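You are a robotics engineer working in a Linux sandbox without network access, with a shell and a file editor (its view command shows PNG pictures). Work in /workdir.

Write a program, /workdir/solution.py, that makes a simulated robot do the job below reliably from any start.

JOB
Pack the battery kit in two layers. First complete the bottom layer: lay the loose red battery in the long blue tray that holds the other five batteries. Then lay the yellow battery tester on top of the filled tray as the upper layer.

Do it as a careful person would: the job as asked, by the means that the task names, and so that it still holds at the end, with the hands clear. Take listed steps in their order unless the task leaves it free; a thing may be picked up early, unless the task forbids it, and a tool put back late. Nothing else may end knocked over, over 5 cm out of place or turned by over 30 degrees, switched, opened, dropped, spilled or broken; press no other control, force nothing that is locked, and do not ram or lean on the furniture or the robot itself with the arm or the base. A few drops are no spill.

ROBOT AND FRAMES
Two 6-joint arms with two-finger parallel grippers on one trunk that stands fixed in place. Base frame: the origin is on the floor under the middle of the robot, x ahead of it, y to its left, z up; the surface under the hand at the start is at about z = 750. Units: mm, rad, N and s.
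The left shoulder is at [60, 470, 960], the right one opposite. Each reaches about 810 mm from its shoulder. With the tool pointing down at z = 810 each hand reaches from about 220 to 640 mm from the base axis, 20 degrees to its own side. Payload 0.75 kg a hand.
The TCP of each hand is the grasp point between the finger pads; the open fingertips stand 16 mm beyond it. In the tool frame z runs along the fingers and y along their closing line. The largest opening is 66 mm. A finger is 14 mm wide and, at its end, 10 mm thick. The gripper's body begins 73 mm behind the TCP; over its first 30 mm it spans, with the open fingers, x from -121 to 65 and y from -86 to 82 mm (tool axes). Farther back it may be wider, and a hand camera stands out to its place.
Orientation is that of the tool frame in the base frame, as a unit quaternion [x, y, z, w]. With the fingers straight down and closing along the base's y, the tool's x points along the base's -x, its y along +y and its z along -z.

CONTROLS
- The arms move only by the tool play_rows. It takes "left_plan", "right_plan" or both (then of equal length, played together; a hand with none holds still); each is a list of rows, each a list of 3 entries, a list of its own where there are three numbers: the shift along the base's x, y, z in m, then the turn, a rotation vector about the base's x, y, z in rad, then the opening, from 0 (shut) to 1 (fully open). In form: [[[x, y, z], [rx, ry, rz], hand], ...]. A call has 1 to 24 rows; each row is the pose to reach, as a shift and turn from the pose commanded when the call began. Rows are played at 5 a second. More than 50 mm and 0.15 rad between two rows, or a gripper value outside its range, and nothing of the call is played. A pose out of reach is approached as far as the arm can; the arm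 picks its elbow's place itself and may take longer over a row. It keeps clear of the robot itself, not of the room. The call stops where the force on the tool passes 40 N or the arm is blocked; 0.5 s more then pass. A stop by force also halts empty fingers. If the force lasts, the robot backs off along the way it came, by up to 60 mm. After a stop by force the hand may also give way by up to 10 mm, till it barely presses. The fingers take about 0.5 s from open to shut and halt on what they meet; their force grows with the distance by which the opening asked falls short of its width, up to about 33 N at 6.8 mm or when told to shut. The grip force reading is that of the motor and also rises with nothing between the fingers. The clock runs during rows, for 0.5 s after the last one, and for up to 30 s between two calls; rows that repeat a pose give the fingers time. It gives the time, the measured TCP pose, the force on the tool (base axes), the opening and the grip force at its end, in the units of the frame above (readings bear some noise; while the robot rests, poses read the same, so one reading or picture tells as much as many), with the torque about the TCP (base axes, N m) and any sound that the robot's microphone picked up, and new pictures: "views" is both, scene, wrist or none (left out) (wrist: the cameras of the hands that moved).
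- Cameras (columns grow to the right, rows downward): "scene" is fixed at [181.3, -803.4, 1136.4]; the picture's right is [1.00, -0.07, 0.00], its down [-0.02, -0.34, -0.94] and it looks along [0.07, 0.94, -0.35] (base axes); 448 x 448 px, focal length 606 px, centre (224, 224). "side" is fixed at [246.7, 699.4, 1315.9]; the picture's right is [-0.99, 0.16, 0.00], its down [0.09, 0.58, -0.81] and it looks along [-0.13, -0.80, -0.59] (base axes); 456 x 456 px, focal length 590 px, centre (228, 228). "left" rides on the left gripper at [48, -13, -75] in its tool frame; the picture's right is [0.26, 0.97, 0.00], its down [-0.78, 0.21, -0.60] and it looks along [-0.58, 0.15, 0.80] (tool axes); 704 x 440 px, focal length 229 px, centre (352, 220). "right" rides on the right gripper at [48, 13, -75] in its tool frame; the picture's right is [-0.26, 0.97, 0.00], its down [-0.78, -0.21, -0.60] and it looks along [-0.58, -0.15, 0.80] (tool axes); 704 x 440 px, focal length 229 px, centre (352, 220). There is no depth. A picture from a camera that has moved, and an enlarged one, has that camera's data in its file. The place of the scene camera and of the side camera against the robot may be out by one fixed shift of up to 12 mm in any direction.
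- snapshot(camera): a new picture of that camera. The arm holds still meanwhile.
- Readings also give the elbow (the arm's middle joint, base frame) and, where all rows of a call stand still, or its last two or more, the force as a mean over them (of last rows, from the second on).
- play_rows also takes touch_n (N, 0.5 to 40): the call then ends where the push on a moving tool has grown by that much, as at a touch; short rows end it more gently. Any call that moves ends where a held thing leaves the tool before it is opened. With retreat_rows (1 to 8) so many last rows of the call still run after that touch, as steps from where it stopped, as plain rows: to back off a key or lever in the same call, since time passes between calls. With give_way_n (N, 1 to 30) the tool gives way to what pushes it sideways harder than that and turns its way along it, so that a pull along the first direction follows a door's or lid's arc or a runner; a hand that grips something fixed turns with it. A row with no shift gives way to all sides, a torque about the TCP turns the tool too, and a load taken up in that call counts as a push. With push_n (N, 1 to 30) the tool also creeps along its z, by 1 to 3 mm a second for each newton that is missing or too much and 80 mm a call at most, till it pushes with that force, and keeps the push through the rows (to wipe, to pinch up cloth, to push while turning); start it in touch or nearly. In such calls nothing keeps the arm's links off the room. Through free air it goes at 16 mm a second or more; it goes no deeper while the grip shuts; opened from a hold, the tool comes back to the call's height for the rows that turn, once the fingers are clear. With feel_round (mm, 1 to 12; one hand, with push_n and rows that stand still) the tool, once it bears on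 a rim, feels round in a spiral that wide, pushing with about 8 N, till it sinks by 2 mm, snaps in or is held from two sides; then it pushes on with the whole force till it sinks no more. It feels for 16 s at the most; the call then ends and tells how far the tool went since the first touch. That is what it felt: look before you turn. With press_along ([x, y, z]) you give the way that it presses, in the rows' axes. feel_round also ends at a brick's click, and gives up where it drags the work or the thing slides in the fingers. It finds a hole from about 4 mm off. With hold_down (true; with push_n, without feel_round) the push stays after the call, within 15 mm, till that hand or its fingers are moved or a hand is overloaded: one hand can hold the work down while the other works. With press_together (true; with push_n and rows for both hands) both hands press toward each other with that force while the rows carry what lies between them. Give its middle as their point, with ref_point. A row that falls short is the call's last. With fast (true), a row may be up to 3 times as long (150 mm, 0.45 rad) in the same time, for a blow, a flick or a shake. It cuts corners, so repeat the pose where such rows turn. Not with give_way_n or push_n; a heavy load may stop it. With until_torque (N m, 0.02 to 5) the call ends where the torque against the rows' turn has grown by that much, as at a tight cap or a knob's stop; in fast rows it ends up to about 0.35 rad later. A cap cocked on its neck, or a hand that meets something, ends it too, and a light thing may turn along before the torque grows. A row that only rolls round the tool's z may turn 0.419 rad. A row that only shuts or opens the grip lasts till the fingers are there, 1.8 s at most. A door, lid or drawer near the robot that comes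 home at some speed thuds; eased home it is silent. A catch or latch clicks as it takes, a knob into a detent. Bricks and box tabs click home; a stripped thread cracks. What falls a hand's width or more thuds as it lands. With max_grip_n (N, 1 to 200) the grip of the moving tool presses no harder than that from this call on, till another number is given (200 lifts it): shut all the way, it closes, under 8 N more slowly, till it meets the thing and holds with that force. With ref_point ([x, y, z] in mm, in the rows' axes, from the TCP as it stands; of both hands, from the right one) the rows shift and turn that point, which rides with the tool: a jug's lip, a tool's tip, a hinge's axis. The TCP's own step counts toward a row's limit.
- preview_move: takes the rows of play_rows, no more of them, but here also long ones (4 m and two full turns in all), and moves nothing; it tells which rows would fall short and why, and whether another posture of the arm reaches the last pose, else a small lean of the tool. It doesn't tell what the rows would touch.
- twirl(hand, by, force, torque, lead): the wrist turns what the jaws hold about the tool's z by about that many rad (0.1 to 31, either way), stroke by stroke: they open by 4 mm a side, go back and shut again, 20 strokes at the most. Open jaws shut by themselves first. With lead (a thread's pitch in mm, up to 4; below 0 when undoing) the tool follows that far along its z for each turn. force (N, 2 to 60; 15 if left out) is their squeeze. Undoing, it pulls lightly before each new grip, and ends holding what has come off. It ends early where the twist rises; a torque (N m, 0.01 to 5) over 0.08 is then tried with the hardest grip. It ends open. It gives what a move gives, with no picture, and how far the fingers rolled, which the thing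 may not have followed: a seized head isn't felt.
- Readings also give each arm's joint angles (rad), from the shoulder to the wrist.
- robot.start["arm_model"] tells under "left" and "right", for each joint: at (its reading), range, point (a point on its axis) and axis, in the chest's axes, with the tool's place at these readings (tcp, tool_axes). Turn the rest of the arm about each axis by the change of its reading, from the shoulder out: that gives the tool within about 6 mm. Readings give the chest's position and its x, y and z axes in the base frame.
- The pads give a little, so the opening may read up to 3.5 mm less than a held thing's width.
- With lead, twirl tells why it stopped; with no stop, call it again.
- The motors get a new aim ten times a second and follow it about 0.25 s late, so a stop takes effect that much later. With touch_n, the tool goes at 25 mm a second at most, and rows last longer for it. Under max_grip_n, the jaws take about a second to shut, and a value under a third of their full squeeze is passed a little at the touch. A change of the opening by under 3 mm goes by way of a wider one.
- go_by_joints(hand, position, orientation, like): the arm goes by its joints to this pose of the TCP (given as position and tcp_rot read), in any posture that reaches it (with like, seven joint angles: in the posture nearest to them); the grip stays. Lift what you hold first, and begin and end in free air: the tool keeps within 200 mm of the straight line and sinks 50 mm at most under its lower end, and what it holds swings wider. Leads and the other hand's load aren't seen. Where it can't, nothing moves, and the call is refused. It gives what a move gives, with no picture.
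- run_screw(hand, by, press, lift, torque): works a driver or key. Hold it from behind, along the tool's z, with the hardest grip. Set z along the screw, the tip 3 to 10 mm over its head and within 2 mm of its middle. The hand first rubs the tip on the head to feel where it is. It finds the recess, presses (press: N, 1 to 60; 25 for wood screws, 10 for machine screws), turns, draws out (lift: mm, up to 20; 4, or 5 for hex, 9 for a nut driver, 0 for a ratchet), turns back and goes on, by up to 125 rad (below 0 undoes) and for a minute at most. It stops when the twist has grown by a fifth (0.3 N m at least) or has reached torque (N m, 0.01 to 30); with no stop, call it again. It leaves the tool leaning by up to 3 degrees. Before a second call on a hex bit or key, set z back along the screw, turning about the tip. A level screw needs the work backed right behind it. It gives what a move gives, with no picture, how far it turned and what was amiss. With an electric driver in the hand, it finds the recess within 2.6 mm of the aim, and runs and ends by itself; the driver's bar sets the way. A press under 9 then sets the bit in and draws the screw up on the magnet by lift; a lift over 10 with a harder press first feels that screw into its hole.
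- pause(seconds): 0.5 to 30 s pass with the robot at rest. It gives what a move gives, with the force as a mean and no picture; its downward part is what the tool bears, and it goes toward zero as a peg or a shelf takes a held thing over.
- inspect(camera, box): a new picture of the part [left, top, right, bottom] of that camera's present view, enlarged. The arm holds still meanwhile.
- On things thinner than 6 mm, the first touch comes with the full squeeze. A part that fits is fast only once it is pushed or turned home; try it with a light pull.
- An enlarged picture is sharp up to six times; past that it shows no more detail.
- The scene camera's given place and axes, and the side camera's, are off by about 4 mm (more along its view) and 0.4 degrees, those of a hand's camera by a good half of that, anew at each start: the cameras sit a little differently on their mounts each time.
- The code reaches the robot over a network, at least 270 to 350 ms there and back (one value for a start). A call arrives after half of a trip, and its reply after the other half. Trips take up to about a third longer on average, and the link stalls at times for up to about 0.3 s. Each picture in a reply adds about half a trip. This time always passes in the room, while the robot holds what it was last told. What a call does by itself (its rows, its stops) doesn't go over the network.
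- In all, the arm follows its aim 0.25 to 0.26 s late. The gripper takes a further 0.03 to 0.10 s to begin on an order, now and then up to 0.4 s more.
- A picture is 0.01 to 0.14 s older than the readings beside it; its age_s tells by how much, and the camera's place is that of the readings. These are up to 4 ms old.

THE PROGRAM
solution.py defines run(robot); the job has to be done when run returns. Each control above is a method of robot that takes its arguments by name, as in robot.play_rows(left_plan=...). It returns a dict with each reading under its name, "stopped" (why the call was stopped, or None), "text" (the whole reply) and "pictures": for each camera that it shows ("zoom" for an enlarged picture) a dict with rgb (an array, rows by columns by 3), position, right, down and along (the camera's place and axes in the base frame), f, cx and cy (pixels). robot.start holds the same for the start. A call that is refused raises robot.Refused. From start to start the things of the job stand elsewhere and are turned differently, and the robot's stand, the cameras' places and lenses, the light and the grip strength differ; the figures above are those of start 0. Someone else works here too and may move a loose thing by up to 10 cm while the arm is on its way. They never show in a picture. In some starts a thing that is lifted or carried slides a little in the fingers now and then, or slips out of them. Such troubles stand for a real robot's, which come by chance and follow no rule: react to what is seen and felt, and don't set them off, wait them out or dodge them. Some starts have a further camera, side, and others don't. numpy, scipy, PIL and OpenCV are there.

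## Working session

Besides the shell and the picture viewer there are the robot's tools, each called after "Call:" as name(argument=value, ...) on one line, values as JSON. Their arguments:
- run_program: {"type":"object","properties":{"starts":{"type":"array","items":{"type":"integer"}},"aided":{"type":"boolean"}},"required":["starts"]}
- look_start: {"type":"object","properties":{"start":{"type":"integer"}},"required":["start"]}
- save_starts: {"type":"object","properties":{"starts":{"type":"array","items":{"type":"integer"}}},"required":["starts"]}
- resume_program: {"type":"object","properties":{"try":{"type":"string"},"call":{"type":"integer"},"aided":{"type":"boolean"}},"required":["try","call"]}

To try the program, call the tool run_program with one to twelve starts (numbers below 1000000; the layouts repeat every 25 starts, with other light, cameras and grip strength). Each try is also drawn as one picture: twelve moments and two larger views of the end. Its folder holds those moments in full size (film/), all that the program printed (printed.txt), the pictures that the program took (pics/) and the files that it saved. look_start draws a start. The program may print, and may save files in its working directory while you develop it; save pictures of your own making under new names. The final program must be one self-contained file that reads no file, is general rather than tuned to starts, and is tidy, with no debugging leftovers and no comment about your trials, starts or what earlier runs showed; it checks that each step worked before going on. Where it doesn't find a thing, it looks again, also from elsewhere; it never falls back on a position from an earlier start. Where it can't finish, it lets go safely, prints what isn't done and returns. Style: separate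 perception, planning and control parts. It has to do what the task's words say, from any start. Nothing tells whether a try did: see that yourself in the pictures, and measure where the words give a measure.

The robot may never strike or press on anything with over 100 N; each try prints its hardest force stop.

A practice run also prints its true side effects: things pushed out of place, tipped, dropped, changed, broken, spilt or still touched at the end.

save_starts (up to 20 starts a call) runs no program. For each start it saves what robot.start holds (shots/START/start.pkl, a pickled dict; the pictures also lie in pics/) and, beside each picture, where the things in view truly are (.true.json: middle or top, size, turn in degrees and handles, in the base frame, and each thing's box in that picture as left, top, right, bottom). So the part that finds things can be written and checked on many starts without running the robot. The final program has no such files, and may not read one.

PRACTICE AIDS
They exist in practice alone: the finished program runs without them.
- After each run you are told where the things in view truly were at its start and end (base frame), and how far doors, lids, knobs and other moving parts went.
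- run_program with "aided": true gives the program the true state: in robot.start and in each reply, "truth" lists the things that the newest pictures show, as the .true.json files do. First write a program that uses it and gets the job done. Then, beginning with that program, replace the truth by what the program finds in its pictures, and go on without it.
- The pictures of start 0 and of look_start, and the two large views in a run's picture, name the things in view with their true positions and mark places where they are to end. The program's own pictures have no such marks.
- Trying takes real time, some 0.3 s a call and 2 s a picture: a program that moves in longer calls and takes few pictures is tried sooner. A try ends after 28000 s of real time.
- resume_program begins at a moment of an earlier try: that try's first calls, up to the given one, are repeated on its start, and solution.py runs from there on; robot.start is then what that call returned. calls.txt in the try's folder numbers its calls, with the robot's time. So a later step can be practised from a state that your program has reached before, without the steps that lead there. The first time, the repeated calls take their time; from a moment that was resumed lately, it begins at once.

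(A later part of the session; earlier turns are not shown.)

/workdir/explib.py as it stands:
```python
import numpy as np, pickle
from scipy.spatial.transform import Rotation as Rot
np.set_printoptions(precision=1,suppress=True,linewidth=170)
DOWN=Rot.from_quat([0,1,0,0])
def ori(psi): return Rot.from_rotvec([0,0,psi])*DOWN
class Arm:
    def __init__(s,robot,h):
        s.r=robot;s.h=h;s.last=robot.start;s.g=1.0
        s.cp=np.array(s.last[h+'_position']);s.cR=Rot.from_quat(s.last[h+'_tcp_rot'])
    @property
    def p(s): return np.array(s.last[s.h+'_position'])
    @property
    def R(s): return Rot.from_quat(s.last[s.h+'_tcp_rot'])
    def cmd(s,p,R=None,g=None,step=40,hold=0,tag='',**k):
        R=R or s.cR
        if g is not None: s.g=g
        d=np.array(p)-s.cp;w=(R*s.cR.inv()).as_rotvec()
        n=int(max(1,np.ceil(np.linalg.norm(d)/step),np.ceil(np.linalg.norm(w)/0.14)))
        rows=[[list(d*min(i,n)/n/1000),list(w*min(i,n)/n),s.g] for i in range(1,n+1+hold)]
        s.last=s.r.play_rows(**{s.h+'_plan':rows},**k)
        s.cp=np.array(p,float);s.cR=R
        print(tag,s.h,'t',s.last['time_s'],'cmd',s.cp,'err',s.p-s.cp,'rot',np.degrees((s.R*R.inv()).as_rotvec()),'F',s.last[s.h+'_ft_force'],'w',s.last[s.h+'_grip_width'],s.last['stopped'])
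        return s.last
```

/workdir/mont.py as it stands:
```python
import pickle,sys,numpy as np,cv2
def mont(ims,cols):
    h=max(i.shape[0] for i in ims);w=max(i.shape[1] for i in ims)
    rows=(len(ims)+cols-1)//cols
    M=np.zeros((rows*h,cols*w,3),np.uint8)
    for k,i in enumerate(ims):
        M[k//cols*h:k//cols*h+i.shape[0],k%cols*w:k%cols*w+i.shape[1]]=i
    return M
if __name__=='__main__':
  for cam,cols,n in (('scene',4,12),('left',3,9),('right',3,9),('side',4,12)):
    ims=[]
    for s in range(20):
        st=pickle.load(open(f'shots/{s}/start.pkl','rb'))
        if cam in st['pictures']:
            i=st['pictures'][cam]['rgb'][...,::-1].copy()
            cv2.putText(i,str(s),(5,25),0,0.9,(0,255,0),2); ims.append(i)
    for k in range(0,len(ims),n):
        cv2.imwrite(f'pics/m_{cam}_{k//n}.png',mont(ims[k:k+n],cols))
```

View /workdir/pics/a.png

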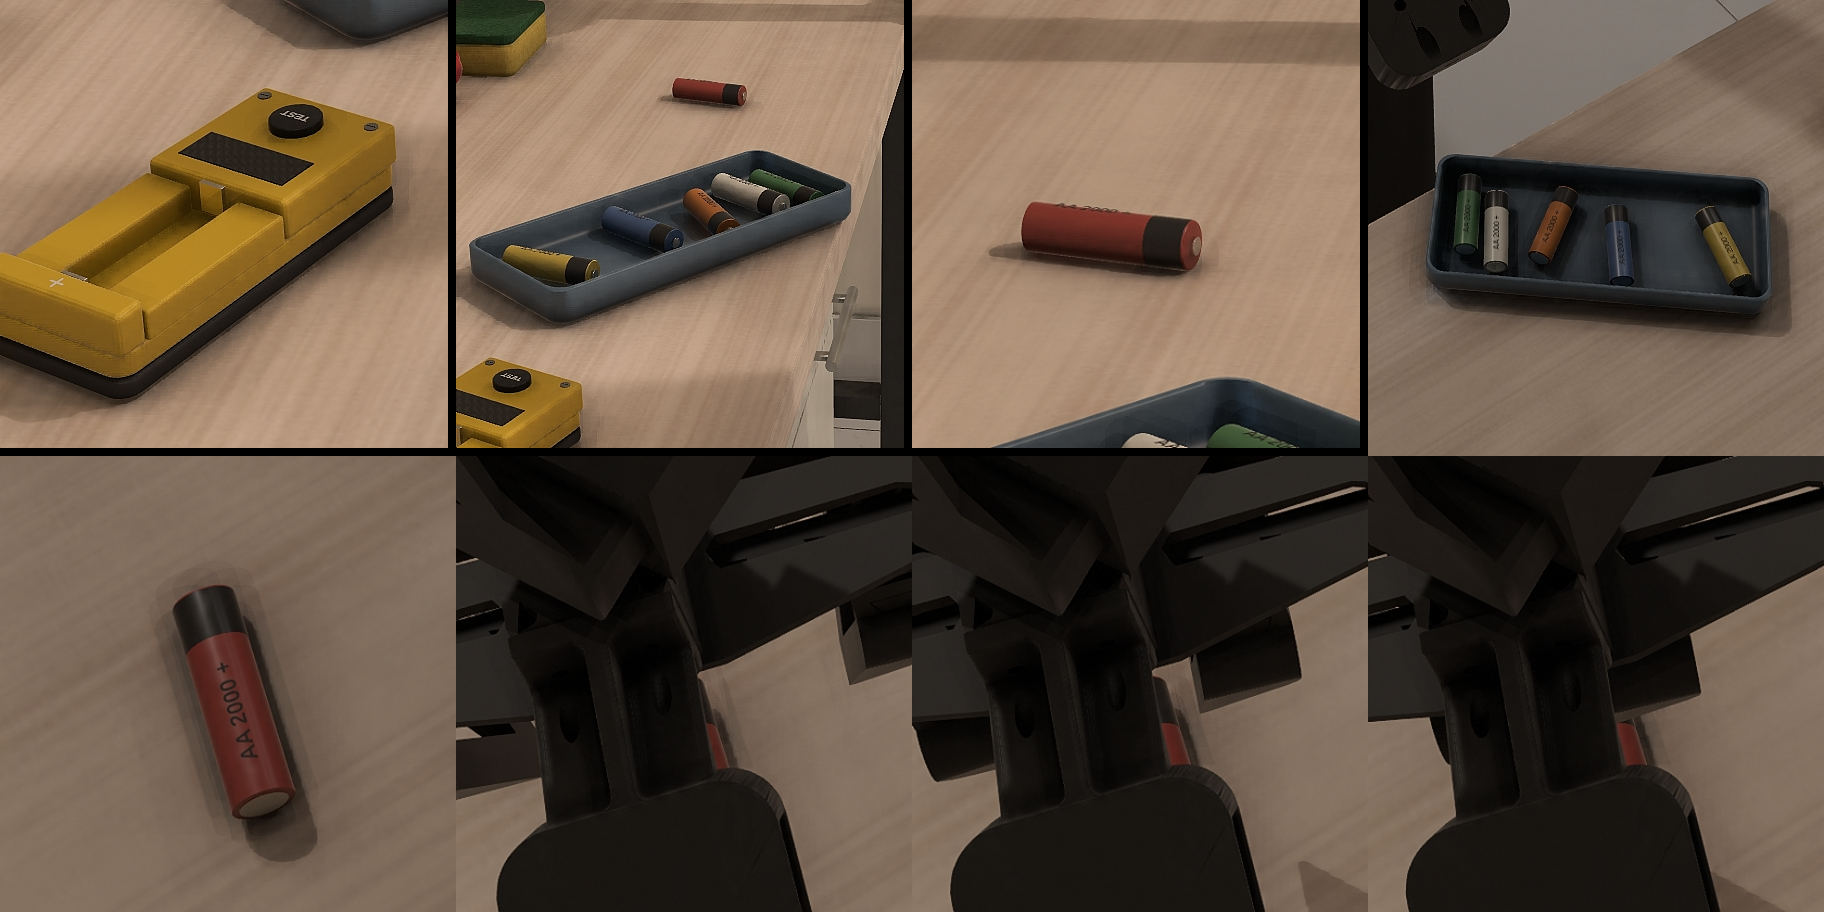

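View /workdir/pics/b.png

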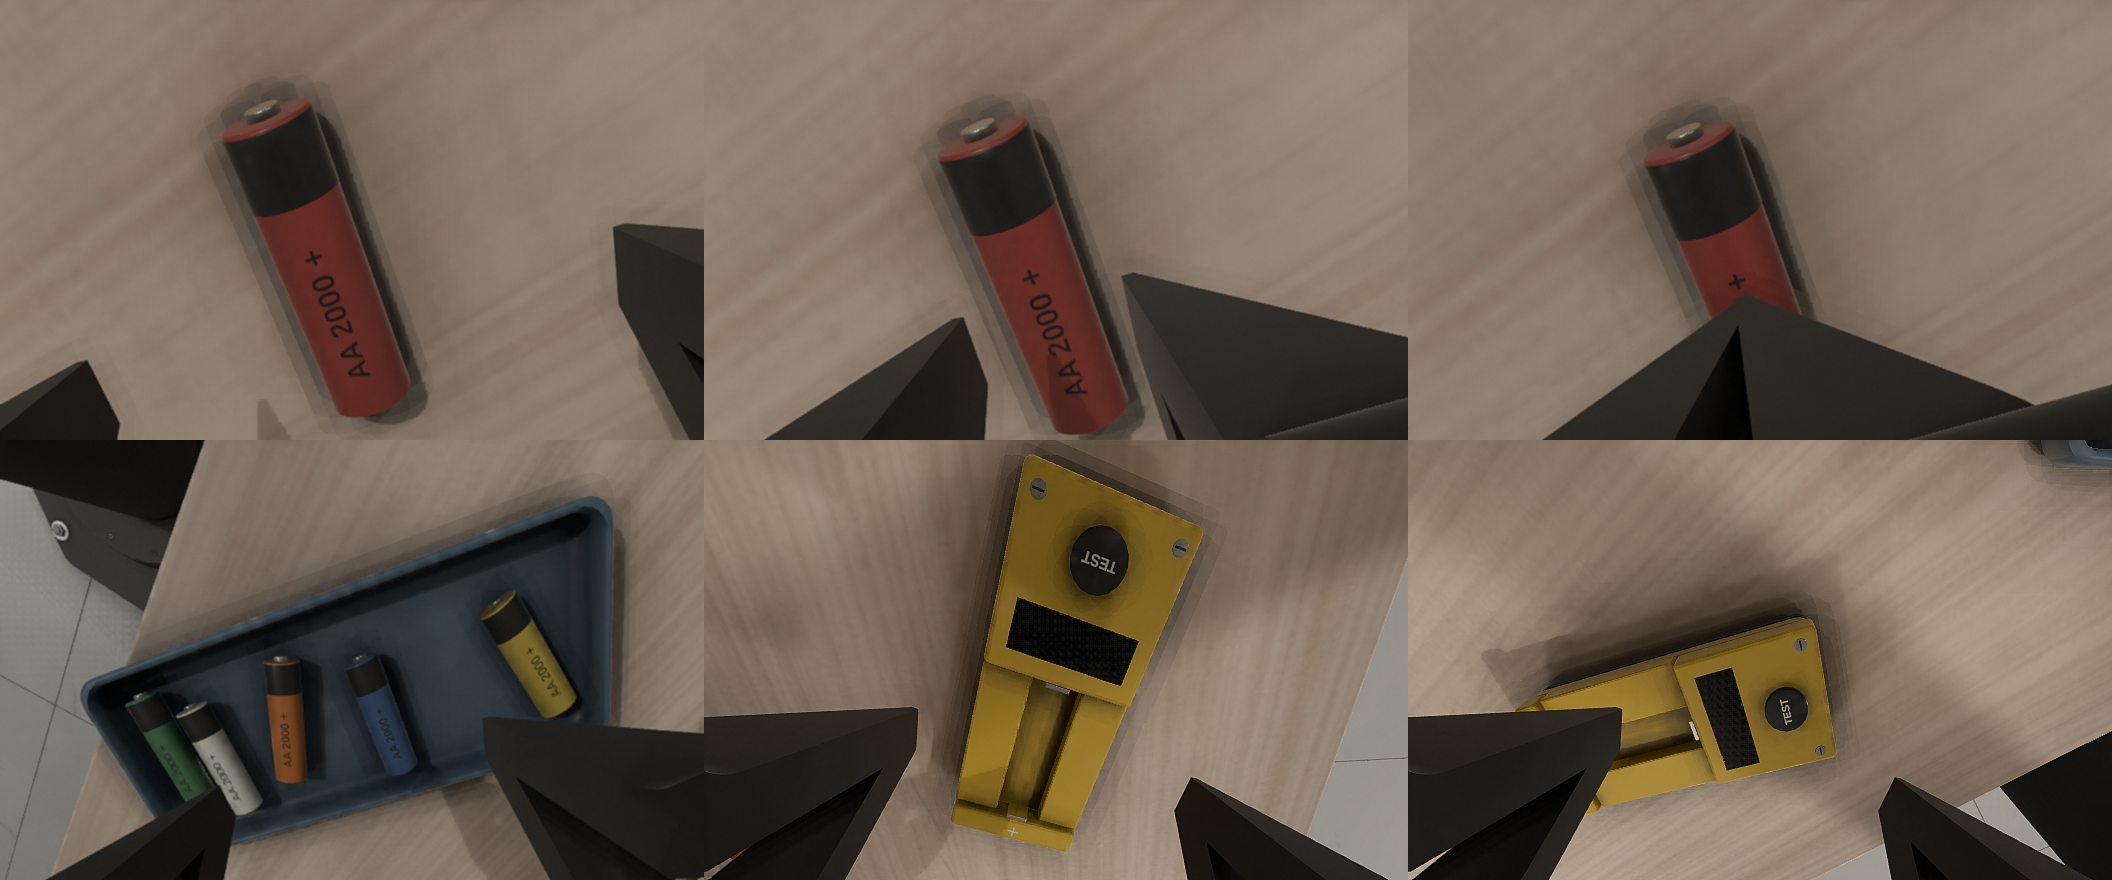

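```bash
cd /workdir; python3 - <<'E'
import cv2,pickle,json,glob,numpy as np
from mont import mont
a=cv2.imread('start0/pics/000_left.png')[10:60,210:470];b=cv2.imread('start0/pics/000_right.png')[0:50,444:704]
cv2.imwrite('pics/a.png',cv2.resize(np.vstack([a,b]),None,fx=4,fy=4,interpolation=cv2.INTER_CUBIC))
np.set_printoptions(precision=2,suppress=True,linewidth=170)
d='runs/002_start0/pics/'
for f,z in(('010_right','011_zoom'),('057_right','058_zoom'),('072_left','073_zoom')):
    F=cv2.imread(d+f+'.png')[...,::-1];Z=cv2.imread(d+z+'.png')[...,::-1];j=json.load(open(d+z+'.json'))
    k=j['f']/229.3;x0=352-j['cx']/k;y0=220-j['cy']/k
    print(k,x0,y0,F[int(y0):int(y0+440/k),int(x0):int(x0+704/k)].mean((0,1)),Z.mean((0,1)))
def proj(c,P):
    d=np.array(P)-c['position'];z=d@c['along']
    return np.c_[c['cx']+c['f']*(d@c['right'])/z,c['cy']+c['f']*(d@c['down'])/z]
for s in range(0,20):
  st=pickle.load(open(f'shots/{s}/start.pkl','rb'))
  out=[]
  for cam in('scene','side','left','right'):
    if cam not in st['pictures']: continue
    c=st['pictures'][cam];im=c['rgb'].astype(float)
    g=np.array([[x,y,750] for x in range(260,520,10) for y in range(-350,300,10)],float)
    uv=proj(c,g).astype(int);ok=(uv>=0).all(1)&(uv[:,0]<im.shape[1])&(uv[:,1]<im.shape[0]);px=im[uv[ok,1],uv[ok,0]]
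    px=px[px.sum(1)>np.percentile(px.sum(1),50)];m=np.median(px,0)
    out.append(f'{cam} {m[1]:.0f} {np.log(m[0]/m[1]):.2f} {np.log(m[1]/m[2]):.2f}')
  print(s,' | '.join(out))
E
```

```text
2.200174443959878 192.01268582755202 60.01268582755202 [148.44 130.64 117.8 ] [127.49 111.87 100.41]
1.4670737025730483 112.06658739595716 0.038317479191420034 [89.33 81.78 77.2 ] [83.42 76.25 71.88]
1.4670737025730483 112.06658739595716 0.038317479191420034 [129.68 119.88 102.43] [100.08  91.74  77.88]
0 scene 181 0.10 0.08 | side 181 0.09 0.09 | left 195 0.07 0.07 | right 168 0.12 0.09
1 scene 185 0.10 0.06 | side 168 0.17 0.12 | left 176 0.10 0.05 | right 170 0.14 0.09
2 scene 173 0.09 0.04 | side 158 0.06 0.01 | left 160 0.04 -0.02 | right 160 0.06 0.00
3 scene 191 0.17 0.16 | side 190 0.12 0.14 | left 201 0.11 0.14 | right 179 0.12 0.14
4 scene 193 0.11 0.12 | side 200 0.13 0.12 | left 207 0.05 0.09 | right 228 0.11 0.11
5 scene 176 0.18 0.17 | side 136 0.14 0.15 | left 167 0.12 0.13 | right 152 0.11 0.11
6 scene 163 0.09 0.12 | side 163 0.05 0.10 | left 159 0.06 0.10 | right 172 0.07 0.10
7 scene 170 0.11 0.10 | side 157 0.04 0.01 | left 162 0.03 0.01 | right 173 0.03 0.03
8 scene 188 0.08 0.08 | side 209 0.10 0.09 | left 200 0.13 0.11 | right 198 0.15 0.12
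9 scene 171 0.08 0.07 | side 162 0.07 0.06 | left 153 0.07 0.06 | right 135 0.06 0.05
10 scene 171 0.12 0.06 | side 171 0.11 0.07 | left 156 0.12 0.06 | right 177 0.08 0.04
11 scene 180 0.13 0.12 | side 174 0.10 0.09 | left 190 0.12 0.10 | right 180 0.11 0.11
12 scene 197 0.09 0.07 | side 189 0.10 0.12 | left 211 0.11 0.09 | right 204 0.06 0.08
13 scene 166 0.08 0.05 | side 173 0.11 0.08 | left 147 0.13 0.08 | right 172 0.08 0.03
14 scene 162 0.13 0.08 | side 175 0.10 0.06 | left 178 0.13 0.08 | right 192 0.09 0.05
15 scene 157 0.09 0.04 | side 174 0.11 0.05 | left 169 0.11 0.05 | right 197 0.10 0.05
16 scene 169 0.07 0.07 | side 188 0.09 0.09 | left 166 0.08 0.06 | right 149 0.10 0.08
17 scene 170 0.06 0.02 | side 169 0.11 0.05 | left 177 0.04 0.02 | right 181 0.05 0.04
18 scene 165 0.09 0.04 | side 165 0.18 0.12 | left 160 0.11 0.04 | right 214 0.13 0.08
19 scene 184 0.08 0.03 | side 179 0.13 0.08 | left 172 0.09 0.05 | right 194 0.06 0.05
```

View /workdir/pics/a.png

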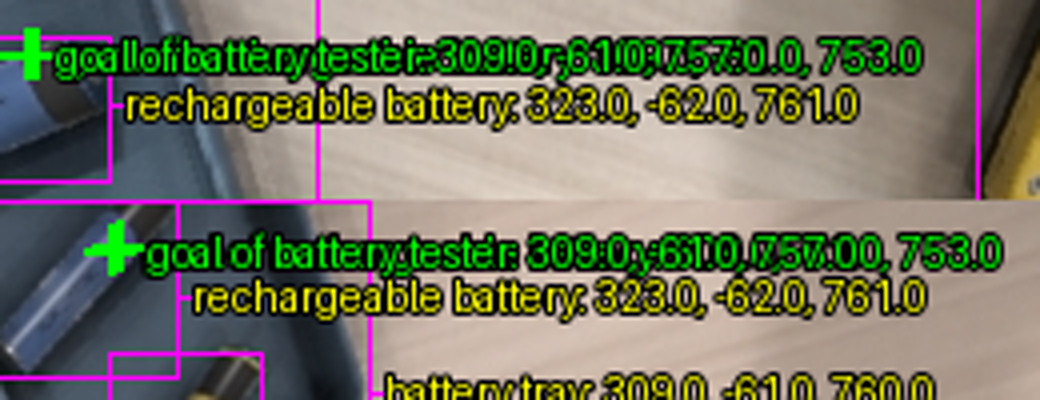

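```bash
mkdir -p /workdir/dev; cd /workdir/dev; mv ../mont.py ../camerr.py ../explib.py .; cat > core.py <<'E'
import cv2, numpy as np
from scipy.spatial.transform import Rotation

def turn(v): return Rotation.from_rotvec(np.asarray(v,float)).as_matrix()
def rotvec(R): return Rotation.from_matrix(R).as_rotvec()
def ramp(x,lo,hi): return np.clip((x-lo)/(hi-lo),0,1)

class Pose:
    def __init__(s,t=(0,0,0),R=None):
        s.t=np.array(t,float);s.R=np.eye(3) if R is None else np.array(R,float)
    def __matmul__(s,o): return Pose(s.R@o.t+s.t,s.R@o.R)
    def inv(s): return Pose(-s.R.T@s.t,s.R.T)
    def apply(s,P): return np.asarray(P,float)@s.R.T+s.t
    @property
    def yaw(s): return np.arctan2(s.R[1,0],s.R[0,0])
def flat(x,y,yaw,z=750): return Pose((x,y,z),turn((0,0,yaw)))

class View:
    def __init__(s,p):
        s.rgb=np.asarray(p['rgb'],np.float32);s.h,s.w=s.rgb.shape[:2]
        s.pose=Pose(p['position'],Rotation.from_matrix(np.c_[p['right'],p['down'],p['along']]).as_matrix())
        s.f=p['f'];s.c=np.array([p['cx']-.5,p['cy']-.5])
        sm=cv2.GaussianBlur(s.rgb,(0,0),.6)+8
        r,g,b=np.log(sm).transpose(2,0,1)
        lum=sm.max(2)
        s.col={'red':ramp(r-g,.35,.65)*ramp(g-b,.55,.35),
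               'yellow':ramp(g-b,.3,.7)*ramp(r-g,.55,.4),
               'blue':ramp(b-r,0.0,.25),
               'dark':ramp(lum,115,70)}
    def project(s,P):
        q=(np.asarray(P,float)-s.pose.t)@s.pose.R
        return s.c+s.f*q[...,:2]/np.maximum(q[...,2:],1),q[...,2]
    def sample(s,img,uv):
        uv=uv.astype(np.float32)
        return cv2.remap(img,uv[...,0],uv[...,1],cv2.INTER_LINEAR,borderMode=cv2.BORDER_REPLICATE)

def ring(x0,x1,hw,r,z,n=5):
    pts=[]
    for k,(cx,cy) in enumerate(((x1-r,hw-r),(x0+r,hw-r),(x0+r,r-hw),(x1-r,r-hw))):
        a=np.pi/2*(k+np.linspace(0,1,n))
        pts.append(np.c_[cx+r*np.cos(a),cy+r*np.sin(a),np.full(n,z)])
    return np.vstack(pts)
def block(x0,x1,hw,r,z0,z1,b):
    return np.vstack([ring(x0+b,x1-b,hw-b,max(r-b,.05),z0),ring(x0,x1,hw,r,z0+b),ring(x0,x1,hw,r,z1-b),ring(x0+b,x1-b,hw-b,max(r-b,.05),z1)])
def circ(x,r,n=24):
    a=np.arange(n)*2*np.pi/n
    return np.c_[np.full(n,x),r*np.cos(a),r*np.sin(a)]

def hull_samples(view,pose,P,spacing):
    """indices i,j and weights of samples on the hull outline"""
    uv,z=view.project(pose.apply(P))
    i=cv2.convexHull(uv.astype(np.float32),clockwise=False,returnPoints=False).ravel();j=np.roll(i,-1)
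    d=uv[j]-uv[i];L=np.linalg.norm(d,axis=1)+1e-9;cum=np.r_[0,np.cumsum(L)]
    n=int(np.clip(cum[-1]/spacing,16,300));s=(np.arange(n)+.5)*cum[-1]/n
    k=np.searchsorted(cum,s)-1;a=(s-cum[k])/L[k]
    w=a*z[i[k]]/(a*z[i[k]]+(1-a)*z[j[k]])
    nrm=np.c_[d[k,1],-d[k,0]]/L[k,None]
    return i[k],j[k],w,nrm,uv[i[k]]+a[:,None]*d[k],uv[i]
def inside(poly,uv,margin):
    d=np.roll(poly,-1,0)-poly;n=np.c_[d[:,1],-d[:,0]]/(np.linalg.norm(d,axis=1)[:,None]+1e-9)
    return ((uv[:,None]-poly[None])*n[None]).sum(2).max(1)<margin

def find_edges(view,img,uv,nrm,reach,width=3):
    s=np.arange(-reach-width-2,reach+width+2.1,.5);tan=nrm[:,::-1]*[-1,1]
    g=uv[:,None]+s[None,:,None]*nrm[:,None]
    F=sum(view.sample(img,g+k*tan[:,None]) for k in(-1,0,1))/3
    C=sum(view.sample(view.rgb,g+k*tan[:,None]) for k in(-1,0,1))/3
    w=int(2*width);cs=np.cumsum(np.c_[np.zeros(len(F)),F],1)
    k=np.arange(w+4,len(s)-w-4)
    step=((cs[:,k]-cs[:,k-w])-(cs[:,k+w+1]-cs[:,k+1]))/w
    best=np.argmax(step*(1-.3*(s[k]/reach)**2),1);rows=np.arange(len(F))
    strength=step[rows,best];best=k[best]
    G=np.zeros_like(F);G[:,1:-1]=((C[:,2:]-C[:,:-2])**2).sum(2)
    win=best[:,None]+np.arange(-3,4);Gw=G[rows[:,None],win]+1e-6
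    Gw=np.maximum(Gw-.4*Gw.max(1,keepdims=True),0)
    return (Gw*s[win]).sum(1)/Gw.sum(1),strength
E
cat > calib.py <<'E'
import pickle,sys,json
from core import *
from mont import mont
from scipy.optimize import least_squares
np.set_printoptions(precision=2,suppress=True,linewidth=170)
def tray(p): return [('blue',1,[np.vstack([ring(-100+p['bi'],100-p['bi'],p['hw']-p['bi'],p['r'],p['zb']),ring(-100,100,p['hw'],p['r'],p['zs']),ring(-99,99,p['hw']-1,p['r']-1,20)])])]
def tester(p):
    hw=p['hw'];L=57.5
    body=[block(p['xh'],L,hw,p['r'],p['zb'],26.5,p['b']),block(-L+5,L-5,hw,p['r'],p['zb'],p['zs'],p['b']),block(-L,p['xe'],hw,p['r'],p['zb'],p['ze'],p['b'])]
    disp=ring(p['d0'],p['d1'],p['dw'],.05,p['dz'],2)
    a=np.arange(20)*np.pi/10
    but=np.vstack([np.c_[p['bx']+p['br']*np.cos(a),p['br']*np.sin(a),np.full(20,z)] for z in(26.5,p['bz'])])
    return [('yellow',1,body),('yellow',-1,[disp]),('yellow',-1,[but])]
def finger(p,w,s):
    P=[]
    for z,a,t,ao in((p['z'],p['a0'],p['t0'],p['o0']),(-25,p['a1'],p['t1'],p['o1'])):
        P+=[(a,0,z),(-a,0,z),(ao,t,z),(-ao,t,z)]
    P=np.array(P,float);P[:,1]=s*(P[:,1]+w/2);return P
def measure(view,pose,groups,reach,hide=(),zmin=None):
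    out=[]
    for gi,(col,pol,parts) in enumerate(groups):
        S=[hull_samples(view,pose,P,4) for P in parts]
        for pi,(i,j,w,n,uv,_) in enumerate(S):
            ok=(uv>3).all(1)&(uv<[view.w-4,view.h-4]).all(1)
            for k,o in enumerate(S):
                if k!=pi: ok&=~inside(o[5],uv,-.5)
            for h in hide: ok&=~inside(h,uv,6)
            if zmin is not None: ok&=(parts[pi][i,2]*(1-w)+parts[pi][j,2]*w)>zmin
            if not ok.any(): continue
            i,j,w,n,uv=i[ok],j[ok],w[ok],n[ok],uv[ok]
            d,st=find_edges(view,view.col[col],uv,n*pol,reach);ok=st>.3
            out.append((gi,pi,i[ok],j[ok],w[ok],n[ok],(uv+d[:,None]*n*pol)[ok]))
    return out
def resid(view,pose,groups,M):
    r=[]
    for gi,pi,i,j,w,n,e in M:
        P=groups[gi][2][pi];Q=P[i]*(1-w[:,None])+P[j]*w[:,None]
        r.append(((view.project(pose.apply(Q))[0]-e)*n).sum(1))
    return np.concatenate(r) if r else np.zeros(0)
def moved(pose,x): return Pose(pose.t+x[:3],turn(np.radians(x[3:6]))@pose.R)
def draw(view,pose,groups,M=None):
    im=view.rgb[...,::-1].clip(0,255).astype(np.uint8).copy()
    for col,pol,parts in groups:
        for P in parts:
            h=hull_samples(view,pose,P,4)[5];cv2.polylines(im,[(h*16).astype(np.int32)],True,(0,255,0),1,cv2.LINE_AA,4)
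    for m in M or []:
        for e in m[6]: cv2.circle(im,tuple((e*16).astype(int)),16,(255,0,255),-1,cv2.LINE_AA,4)
    return im
def joint(items,build,p,free,reaches,sig=(20,20,20,5,5,5),psig=2):
    p=dict(p);p0=dict(p);poses=[it['pose'] for it in items]
    for n_it,reach in enumerate(reaches):
        fr=free if reach<=6 else []
        Ms=[measure(it['view'],T,build(p,it),reach,it.get('hide',()),it.get('zmin')) for it,T in zip(items,poses)]
        def f(x):
            q=dict(p);q.update({k:p[k]+v for k,v in zip(fr,x)});r=[[(q[k]-p0[k])/psig for k in fr]];cache={}
            for k,(it,T,M) in enumerate(zip(items,poses,Ms)):
                T=moved(T,x[len(fr)+6*k:]);key=it.get('w')
                if key not in cache: cache[key]=build(q,it)
                e=resid(it['view'],T,cache[key],M);c=max(.7,reach/5)
                r.append(np.sign(e)*c*np.sqrt(np.log1p((e/c)**2))*it.get('wt',1))
                r.append(np.r_[T.t-it['pose'].t,np.degrees(rotvec(T.R@it['pose'].R.T))]/it.get('sig',sig))
            return np.concatenate(r)
        sizes=[sum(len(m[2]) for m in M)+6 for M in Ms];N=len(fr)+sum(sizes)
        sp=np.zeros((N,len(fr)+6*len(items)),bool);sp[:,:len(fr)]=1;o=len(fr)
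        for k,n in enumerate(sizes): sp[o:o+n,len(fr)+6*k:len(fr)+6*k+6]=1;o+=n
        from scipy.optimize._numdiff import approx_derivative,group_columns
        x=np.zeros(sp.shape[1]);grp=group_columns(sp)
        for _ in range(5):
            r=f(x);J=approx_derivative(f,x,method='2-point',abs_step=1e-4,sparsity=(sp,grp)).toarray()
            x=x-np.linalg.solve(J.T@J+1e-3*np.eye(len(x)),J.T@r)
        p.update({k:p[k]+v for k,v in zip(fr,x)});poses=[moved(T,x[len(fr)+6*k:]) for k,T in enumerate(poses)]
    return p,poses,Ms
def toolpose(r,h): return Pose(r[h+'_position'],Rotation.from_quat(r[h+'_tcp_rot']).as_matrix())
MOUNT={}
for h,s in(('left',-1),('right',1)):
    al=np.array([-.577,-.153*s,.802]);ri=np.array([-.256*s,.9667,0]);MOUNT[h]=Pose((47.7,12.8*s,-75.3),Rotation.from_matrix(np.c_[ri,np.cross(al,ri),al]).as_matrix())
FP=dict(z=16,a0=6,t0=1.5,o0=6,a1=15,t1=22,o1=15)
if __name__=='__main__':
    log=pickle.load(open('../runs/003_start5/log.pkl','rb'))
    items=[]
    for s in range(20):
        st=pickle.load(open(f'../shots/{s}/start.pkl','rb'))
        for h in('left','right'):
            v=View(st['pictures'][h]);v.pose=MOUNT[h]
            items.append(dict(view=v,pose=Pose(),w=66.,zmin=-12,sig=(2,2,2,.2,.2,.2),name=(s,h),wt=.5))
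    for k,w in((7,65.9),(9,40.2),(11,20.2)):
        v=View(log[k][1]['pictures']['zoom']);v.pose=MOUNT['right'];items.append(dict(view=v,pose=Pose(),w=w,zmin=-12,sig=(4,4,4,.2,.2,.2),name=('z',w)))
    b=lambda p,it:[('dark',1,[finger(p,it['w'],s)]) for s in(-1,1)]
    p,poses,Ms=joint(items,b,FP,['a0','t0','o0','a1','t1','o1','z'],[12,10,6,6,6,6,4,4,3,3],psig=10)
    print({k:round(float(v),2) for k,v in p.items()})
    T=np.array([np.r_[T.t,np.degrees(rotvec(T.R))] for T in poses]);print(T[:40:2].mean(0),T[1:40:2].mean(0),T[:40].std(0));print(T[10:12]);print(T[-3:])
    print([round(float(np.median(abs(resid(it['view'],T,b(p,it),M)))),2) for it,T,M in zip(items,poses,Ms)])
    ims=[draw(it['view'],T,b(p,it),M) for it,T,M in zip(items,poses,Ms)]
    cv2.imwrite('../pics/a.png',mont([cv2.resize(ims[k][100:320,176:528],None,fx=2,fy=2) for k in(0,7)]+[ims[-3],ims[-1]],2))
E
time python3 calib.py
```

```text
{'z': 17.65, 'a0': 4.21, 't0': 0.85, 'o0': 6.03, 'a1': 8.0, 't1': 19.17, 'o1': 14.79}
[ 1.88 -0.68  0.02 -0.01  0.    0.01] [ 1.6   0.49 -0.11  0.02  0.   -0.02] [1.83 1.59 1.41 0.04 0.01 0.07]
[[ 3.09 -1.18  0.06 -0.02  0.01  0.03]
 [ 0.45  0.19  1.19  0.07  0.   -0.11]]
[[ 0.46  0.03  1.78  0.28 -0.01 -0.29]
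 [ 0.19 -0.08  2.52  0.23  0.05 -0.4 ]
 [ 0.51  0.22  1.71  0.28 -0.02 -0.25]]
[0.17, 0.22, 0.17, 0.07, 0.21, 0.17, 0.31, 0.14, 0.18, 0.19, 0.16, 0.26, 0.21, 0.17, 0.28, 0.15, 0.21, 0.2, 0.2, 0.31, 0.23, 0.28, 0.26, 0.19, 0.16, 0.16, 0.18, 0.29, 0.19, 0.11, 0.18, 0.17, 0.19, 0.19, 0.15, 0.32, 0.27, 0.29, 0.2, 0.24, 0.1, 0.15, 0.08]
real	0m21.780s
user	0m26.112s
sys	0m1.299s
```

View /workdir/pics/a.png

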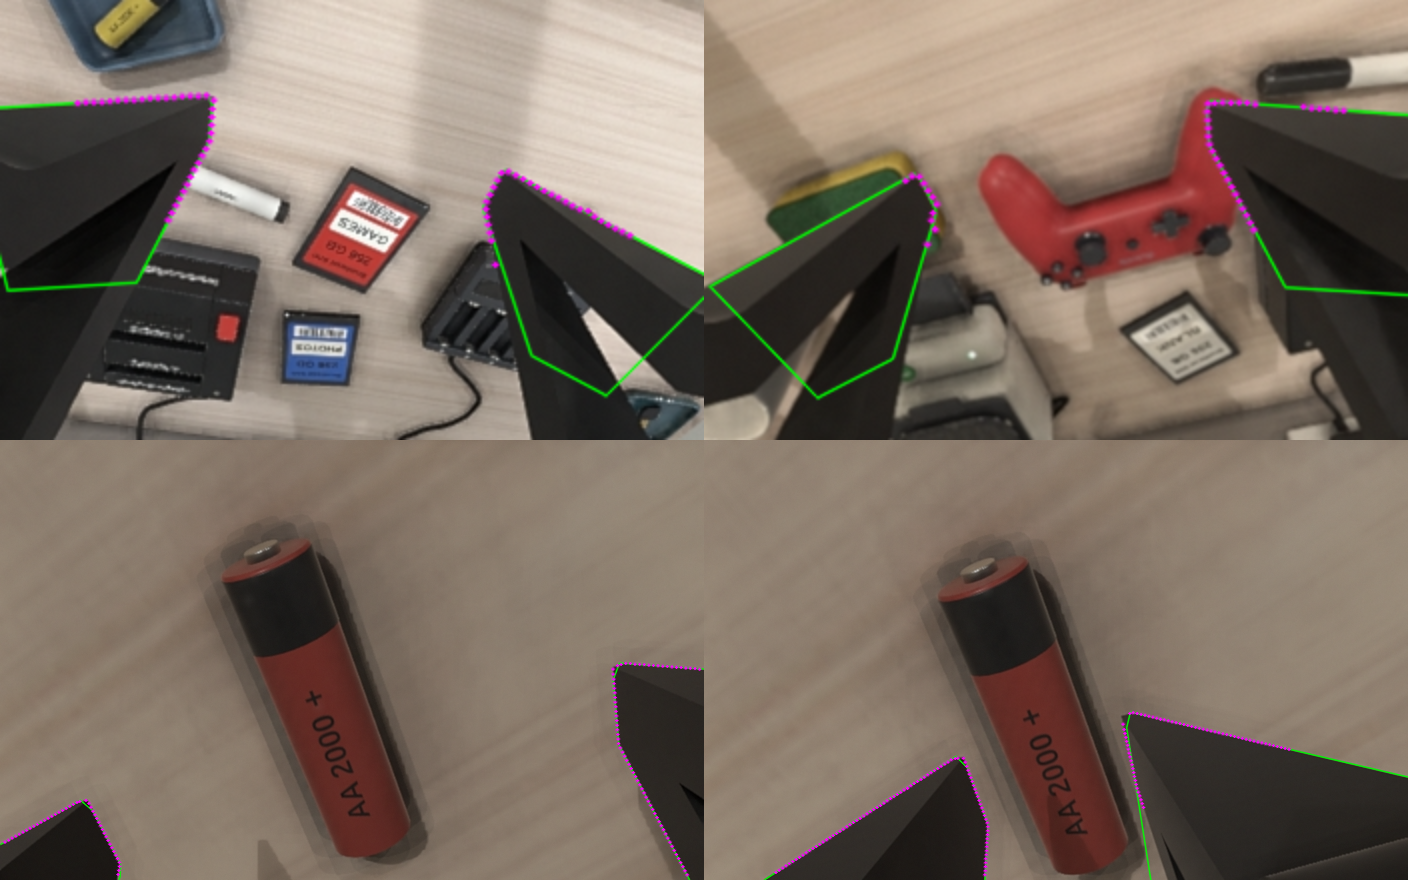

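```bash
cd /workdir/dev; cat > calib2.py <<'E'
from calib import *
import glob
def truth(s):
    th={}
    for f in glob.glob(f'../shots/{s%25}/pics/*.true.json'):
        for t in json.load(open(f))['things']:
            if 'size' in t and 'centre' in t:
                c=t['centre'];a=np.radians(t['yaw'])
                if t['name']=='battery tray': th['tray']=flat(c[0],c[1],a)
                if t['name']=='battery tester': th['tester']=flat(c[0],c[1],a-np.pi/2)
                if t['name']=='rechargeable battery' and c[2]<759: th['battery']=flat(c[0],c[1],a+np.pi/2,757)
    return th
def loadpic(path):
    j=json.load(open(path+'.json'));j['rgb']=cv2.imread(path+'.png')[...,::-1];return j
def hides(v,h,w=66):
    T=v.pose@MOUNT[h].inv();out=[]
    for s in(-1,1):
        P=np.array([(7,0,18),(-7,0,18),(7,2,18),(-7,2,18),(20,0,-50),(-12,0,-50),(20,35,-50),(-12,35,-50)],float);P[:,1]=s*(P[:,1]+w/2)
        out.append(hull_samples(v,T,P,10)[5])
    return out
def centre_init(v,T,col,groups):
    P=np.vstack(groups[0][2]);uv=v.project(T.apply(P))[0];m=np.zeros((v.h,v.w),np.uint8);cv2.fillConvexPoly(m,cv2.convexHull(uv.astype(np.int32)),1)
    F=cv2.copyMakeBorder(v.col[col]-.5,70,70,70,70,cv2.BORDER_CONSTANT,value=0)
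    r=cv2.matchTemplate(F,m.astype(np.float32),cv2.TM_CCORR);y,x=np.unravel_index(r.argmax(),r.shape)
    z=v.project(T.t)[1];return Pose(T.t+v.pose.R@np.array([x-70,y-70,0])*z/v.f,T.R)
TP=dict(hw=42.5,r=9,bi=2,zb=0.5,zs=19)
SP=dict(hw=25,xh=13,r=2,zb=6,b=1,zs=21,xe=-48,ze=26,d0=17.5,d1=31,dw=18,dz=27,bx=42.5,br=7.5,bz=30)
if __name__=='__main__':
  log=pickle.load(open('../runs/003_start5/log.pkl','rb'))
  for name,col,build,P,free,ks,k0 in(('tray','blue',tray,TP,['hw','r','bi','zb','zs'],[1,3,15,16,17,18,24,25,26],['055','058','061']),('tester','yellow',tester,SP,list(SP),[0,19,20,21,22,23],['067','070','073'])):
    items=[]
    src=[(5,log[k][0],log[k][1]['pictures']['zoom']) for k in ks]+[(0,name[:3],loadpic(f'../runs/002_start0/pics/{k}_zoom')) for k in k0]
    for s,tag,pic in src:
        v=View(pic);T=truth(s)[name];h=None if tag.startswith(('scene','side')) else 'right' if tag.startswith('tra') else 'left'
        items.append(dict(view=v,true=T,pose=centre_init(v,T,col,build(P)),hide=hides(v,h) if h else (),tag=tag,h=h,sig=(20,20,20,5,5,5) if h else (20,20,20,.3,.3,2)))
    p,poses,Ms=joint(items,lambda p,it:build(p),P,free,[20,20,15,10,8,6,6,5,4,4,3,3])
    print({k:round(float(v),2) for k,v in p.items()})
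    for it,T,M in zip(items,poses,Ms):
        E=it['true']@T.inv();v=it['view'];s=''
        if it['h']: tool=v.pose@MOUNT[it['h']].inv();s=f'tcp {tool.t} err {(E@tool).t-tool.t}'
        print(it['tag'],'obj',T.t-it['true'].t,'rot',np.degrees(rotvec(E.R)),s,round(float(np.median(abs(resid(v,T,build(p),M)))),2))
    ims=[draw(it['view'],T,build(p),M) for it,T,M in zip(items,poses,Ms)]
    cv2.imwrite(f'../pics/{name}.png',mont([ims[k] for k in((0,3,8,10) if name=='tray' else (0,3,4,8))],2))
E
time python3 calib2.py; python3 -c "
import cv2,numpy as np
cv2.imwrite('../pics/a.png',np.vstack([cv2.imread('../pics/tray.png'),cv2.imread('../pics/tester.png')]))"
```

```text
{'hw': 42.63, 'r': 10.0, 'bi': 0.76, 'zb': 3.21, 'zs': 18.31}
scenetray obj [ 7.86 -6.99 -5.38] rot [ 0.04 -0.05 -0.65]  0.04
sidetray obj [ -2.13   3.85 -10.46] rot [ 0.03 -0.03  0.05]  0.54
tray950 obj [ 60.7  -55.77  31.77] rot [-0.67 -2.01 -2.62] tcp [355.63  -9.05 947.27] err [-63.93  60.61 -34.65] 0.51
tray880 obj [ 11.41 -10.42  -4.27] rot [ 3.56  3.32 -2.41] tcp [358.01  -5.93 884.32] err [-3.08  2.05  5.03] 0.14
tray850 obj [ 8.51 -8.65 -4.23] rot [ 2.55  3.24 -2.8 ] tcp [357.97  -5.21 854.68] err [-1.98  3.98  4.79] 0.23
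tray880 obj [10.34 -8.24 -4.76] rot [ 3.72  2.92 -2.62] tcp [354.63 -10.53 861.24] err [-4.4   1.13  5.27] 0.17
Ltray950 obj [ 3.78 -2.5  -4.74] rot [-0.9   0.43  2.09] tcp [355.05  -1.59 949.15] err [-2.54  5.51  4.65] 0.21
Ltray880 obj [ 2.94 -2.65 -5.16] rot [-0.34  1.64  2.18] tcp [355.65  -3.65 884.07] err [0.84 3.38 5.2 ] 0.15
Ltray850 obj [ 1.99 -2.81 -4.98] rot [-0.57  1.47  2.28] tcp [355.63  -3.24 855.17] err [0.58 3.83 4.98] 0.13
tra obj [-3.93 -9.38  4.42] rot [ 0.99 -1.26 -1.44] tcp [306.63 -64.75 949.92] err [-0.25  6.03 -4.37] 0.41
tra obj [-2.65 -7.23  5.07] rot [ 0.58 -1.44 -1.43] tcp [306.73 -61.5  884.21] err [-0.45  5.95 -5.04] 0.29
tra obj [-1.93 -5.63  4.55] rot [ 0.72 -1.48 -1.41] tcp [306.16 -61.26 834.21] err [-0.01  4.68 -4.54] 0.17
{'hw': 24.94, 'xh': 6.44, 'r': 2.48, 'zb': 6.38, 'b': 1.65, 'zs': 23.13, 'xe': -47.2, 'ze': 25.88, 'd0': 13.09, 'd1': 27.01, 'dw': 18.93, 'dz': 26.56, 'bx': 42.0, 'br': 7.87, 'bz': 29.19}
scenetes obj [ 5.63  3.88 -1.  ] rot [ 0.06 -0.16  0.  ]  0.11
tes950 obj [ 4.22  1.15 -1.97] rot [-0.98  1.85  2.74] tcp [385.59 243.58 956.01] err [2.16 2.15 2.03] 0.1
tes880 obj [ 3.14 -0.73 -1.43] rot [-0.63  1.68  3.  ] tcp [387.63 239.18 888.49] err [0.77 2.07 1.5 ] 0.1
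tes830 obj [ 2.03 -1.17 -1.43] rot [-0.77  1.54  3.15] tcp [389.06 237.54 837.96] err [0.25 2.26 1.45] 0.1
tes850 obj [ 4.69 -0.75 -1.49] rot [-0.47  1.47  3.06] tcp [385.42 200.49 853.06] err [-0.11  1.24  1.96] 0.09
tes850 obj [-0.45  1.21 -2.53] rot [-1.02  1.32  3.16] tcp [414.3  270.23 842.4 ] err [0.77 1.83 1.36] 0.12
tes obj [ 2.57 -6.94 -2.73] rot [0.91 0.67 0.37] tcp [250.39 233.79 960.06] err [-0.12  3.57  2.79] 0.18
tes obj [ 1.87 -6.07 -2.62] rot [0.81 0.65 0.39] tcp [250.65 233.48 891.4 ] err [-0.26  4.05  2.67] 0.18
tes obj [ 1.52 -5.61 -2.91] rot [0.71 0.49 0.43] tcp [251.46 232.99 840.73] err [-0.73  4.46  2.94] 0.17
real	0m23.364s
user	0m32.031s
sys	0m0.412s
```

View /workdir/pics/a.png

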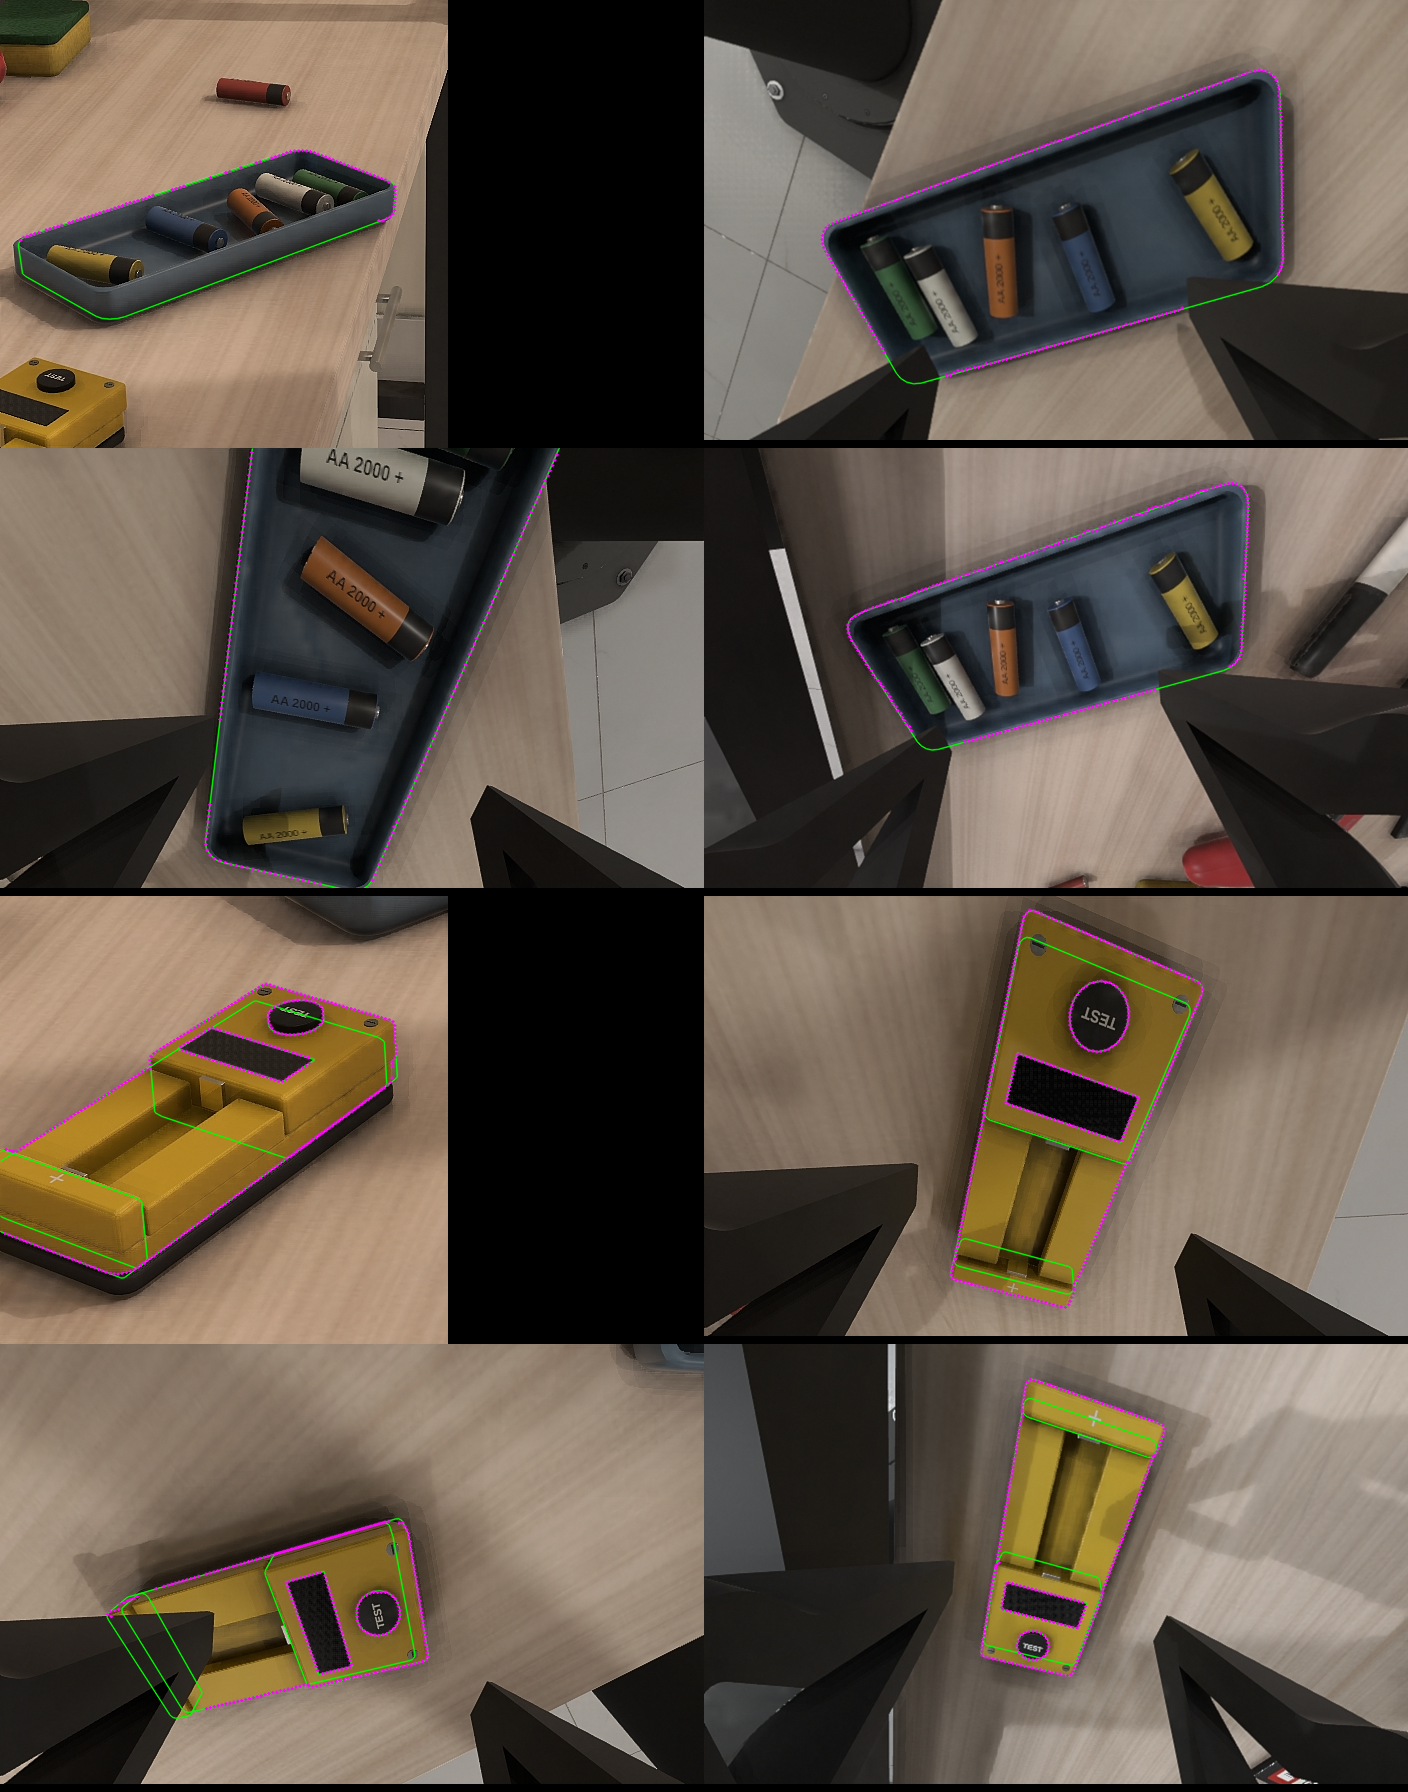

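```bash
cd /workdir; cp dev/explib.py solution.py; cat >> solution.py <<'E'
def run(robot):
    log=[]
    T=robot.start['truth']
    bat=[t for t in T if t['name']=='rechargeable battery' and t['centre'][2]<759][0]
    tray=[t for t in T if t['name']=='battery tray' and 'centre' in t][0]
    def wrap(a): return (a+np.pi/2)%np.pi-np.pi/2
    def shot(A,tag,zoom=None):
        r=robot.inspect(camera=A.h,box=zoom) if zoom else robot.snapshot(camera=A.h)
        log.append((tag,A.h,r,{k:v for k,v in A.last.items() if k!='pictures'}))
    def prev(A,p,R,tag):
        try: r=robot.preview_move(**{A.h+'_plan':[[list((np.array(p)-A.cp)/1000),list((R*A.cR.inv()).as_rotvec()),1]]});print('PREV',tag,{k:v for k,v in r.items() if k not in('pictures','truth')})
        except robot.Refused as e: print('REF',tag,e)
    R=Arm(robot,'right');L=Arm(robot,'left')
    psi=wrap(np.radians(bat['yaw']-90));c=np.array(bat['centre'])
    if abs(c[0]-222)<1:
        for d in(585,595,600,604,610): prev(L,[60+d*.5,470-d*.866,793],ori(0),f'reach{d}')
        for x in(240,220,200,180):
            for ps in(0,1.57): prev(R,[x,-170,760],ori(ps),f'near{x} {ps}')
    L.cmd([330,330,900],ori(-1.2))
    Z=[240,80,464,220]
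    for g in(1,.5,.25):
        L.cmd(L.cp,g=g,hold=4);shot(L,'fing',Z)
    R.cmd([c[0],c[1],900],ori(psi),hold=4);shot(R,'bat',[224,20,480,180])
    R.cmd([c[0],c[1],840],hold=4);shot(R,'bat',Z)
    for g in(1,.25,.6):
        R.cmd([c[0],c[1],800],g=g,hold=4);shot(R,'batf',Z)
    R.cmd([c[0],c[1],776],hold=4);shot(R,'bat',Z)
    for k in range(12):
        z0=R.p[2];R.cmd(R.cp-[0,0,2],hold=2)
        if k%3==2: shot(R,'bat',Z)
        if R.p[2]-R.cp[2]>14: break
    shot(R,'touch',Z)
    R.cmd(R.cp,g=0,hold=5);shot(R,'held',Z);print(R.last['right_gripper_force'])
    R.cmd([c[0],c[1],830],hold=2);shot(R,'held',Z)
    psi=wrap(np.radians(tray['yaw']-90));c=np.array(tray['centre'])
    R.cmd([c[0],c[1],870],ori(psi),hold=4);shot(R,'tray',[160,0,544,240]);shot(R,'held',Z)
    R.cmd([c[0],c[1],810],ori(psi),hold=4);shot(R,'tray');shot(R,'held',Z)
    pickle.dump(log,open('log.pkl','wb'))
E
```

```text
(no output)
```

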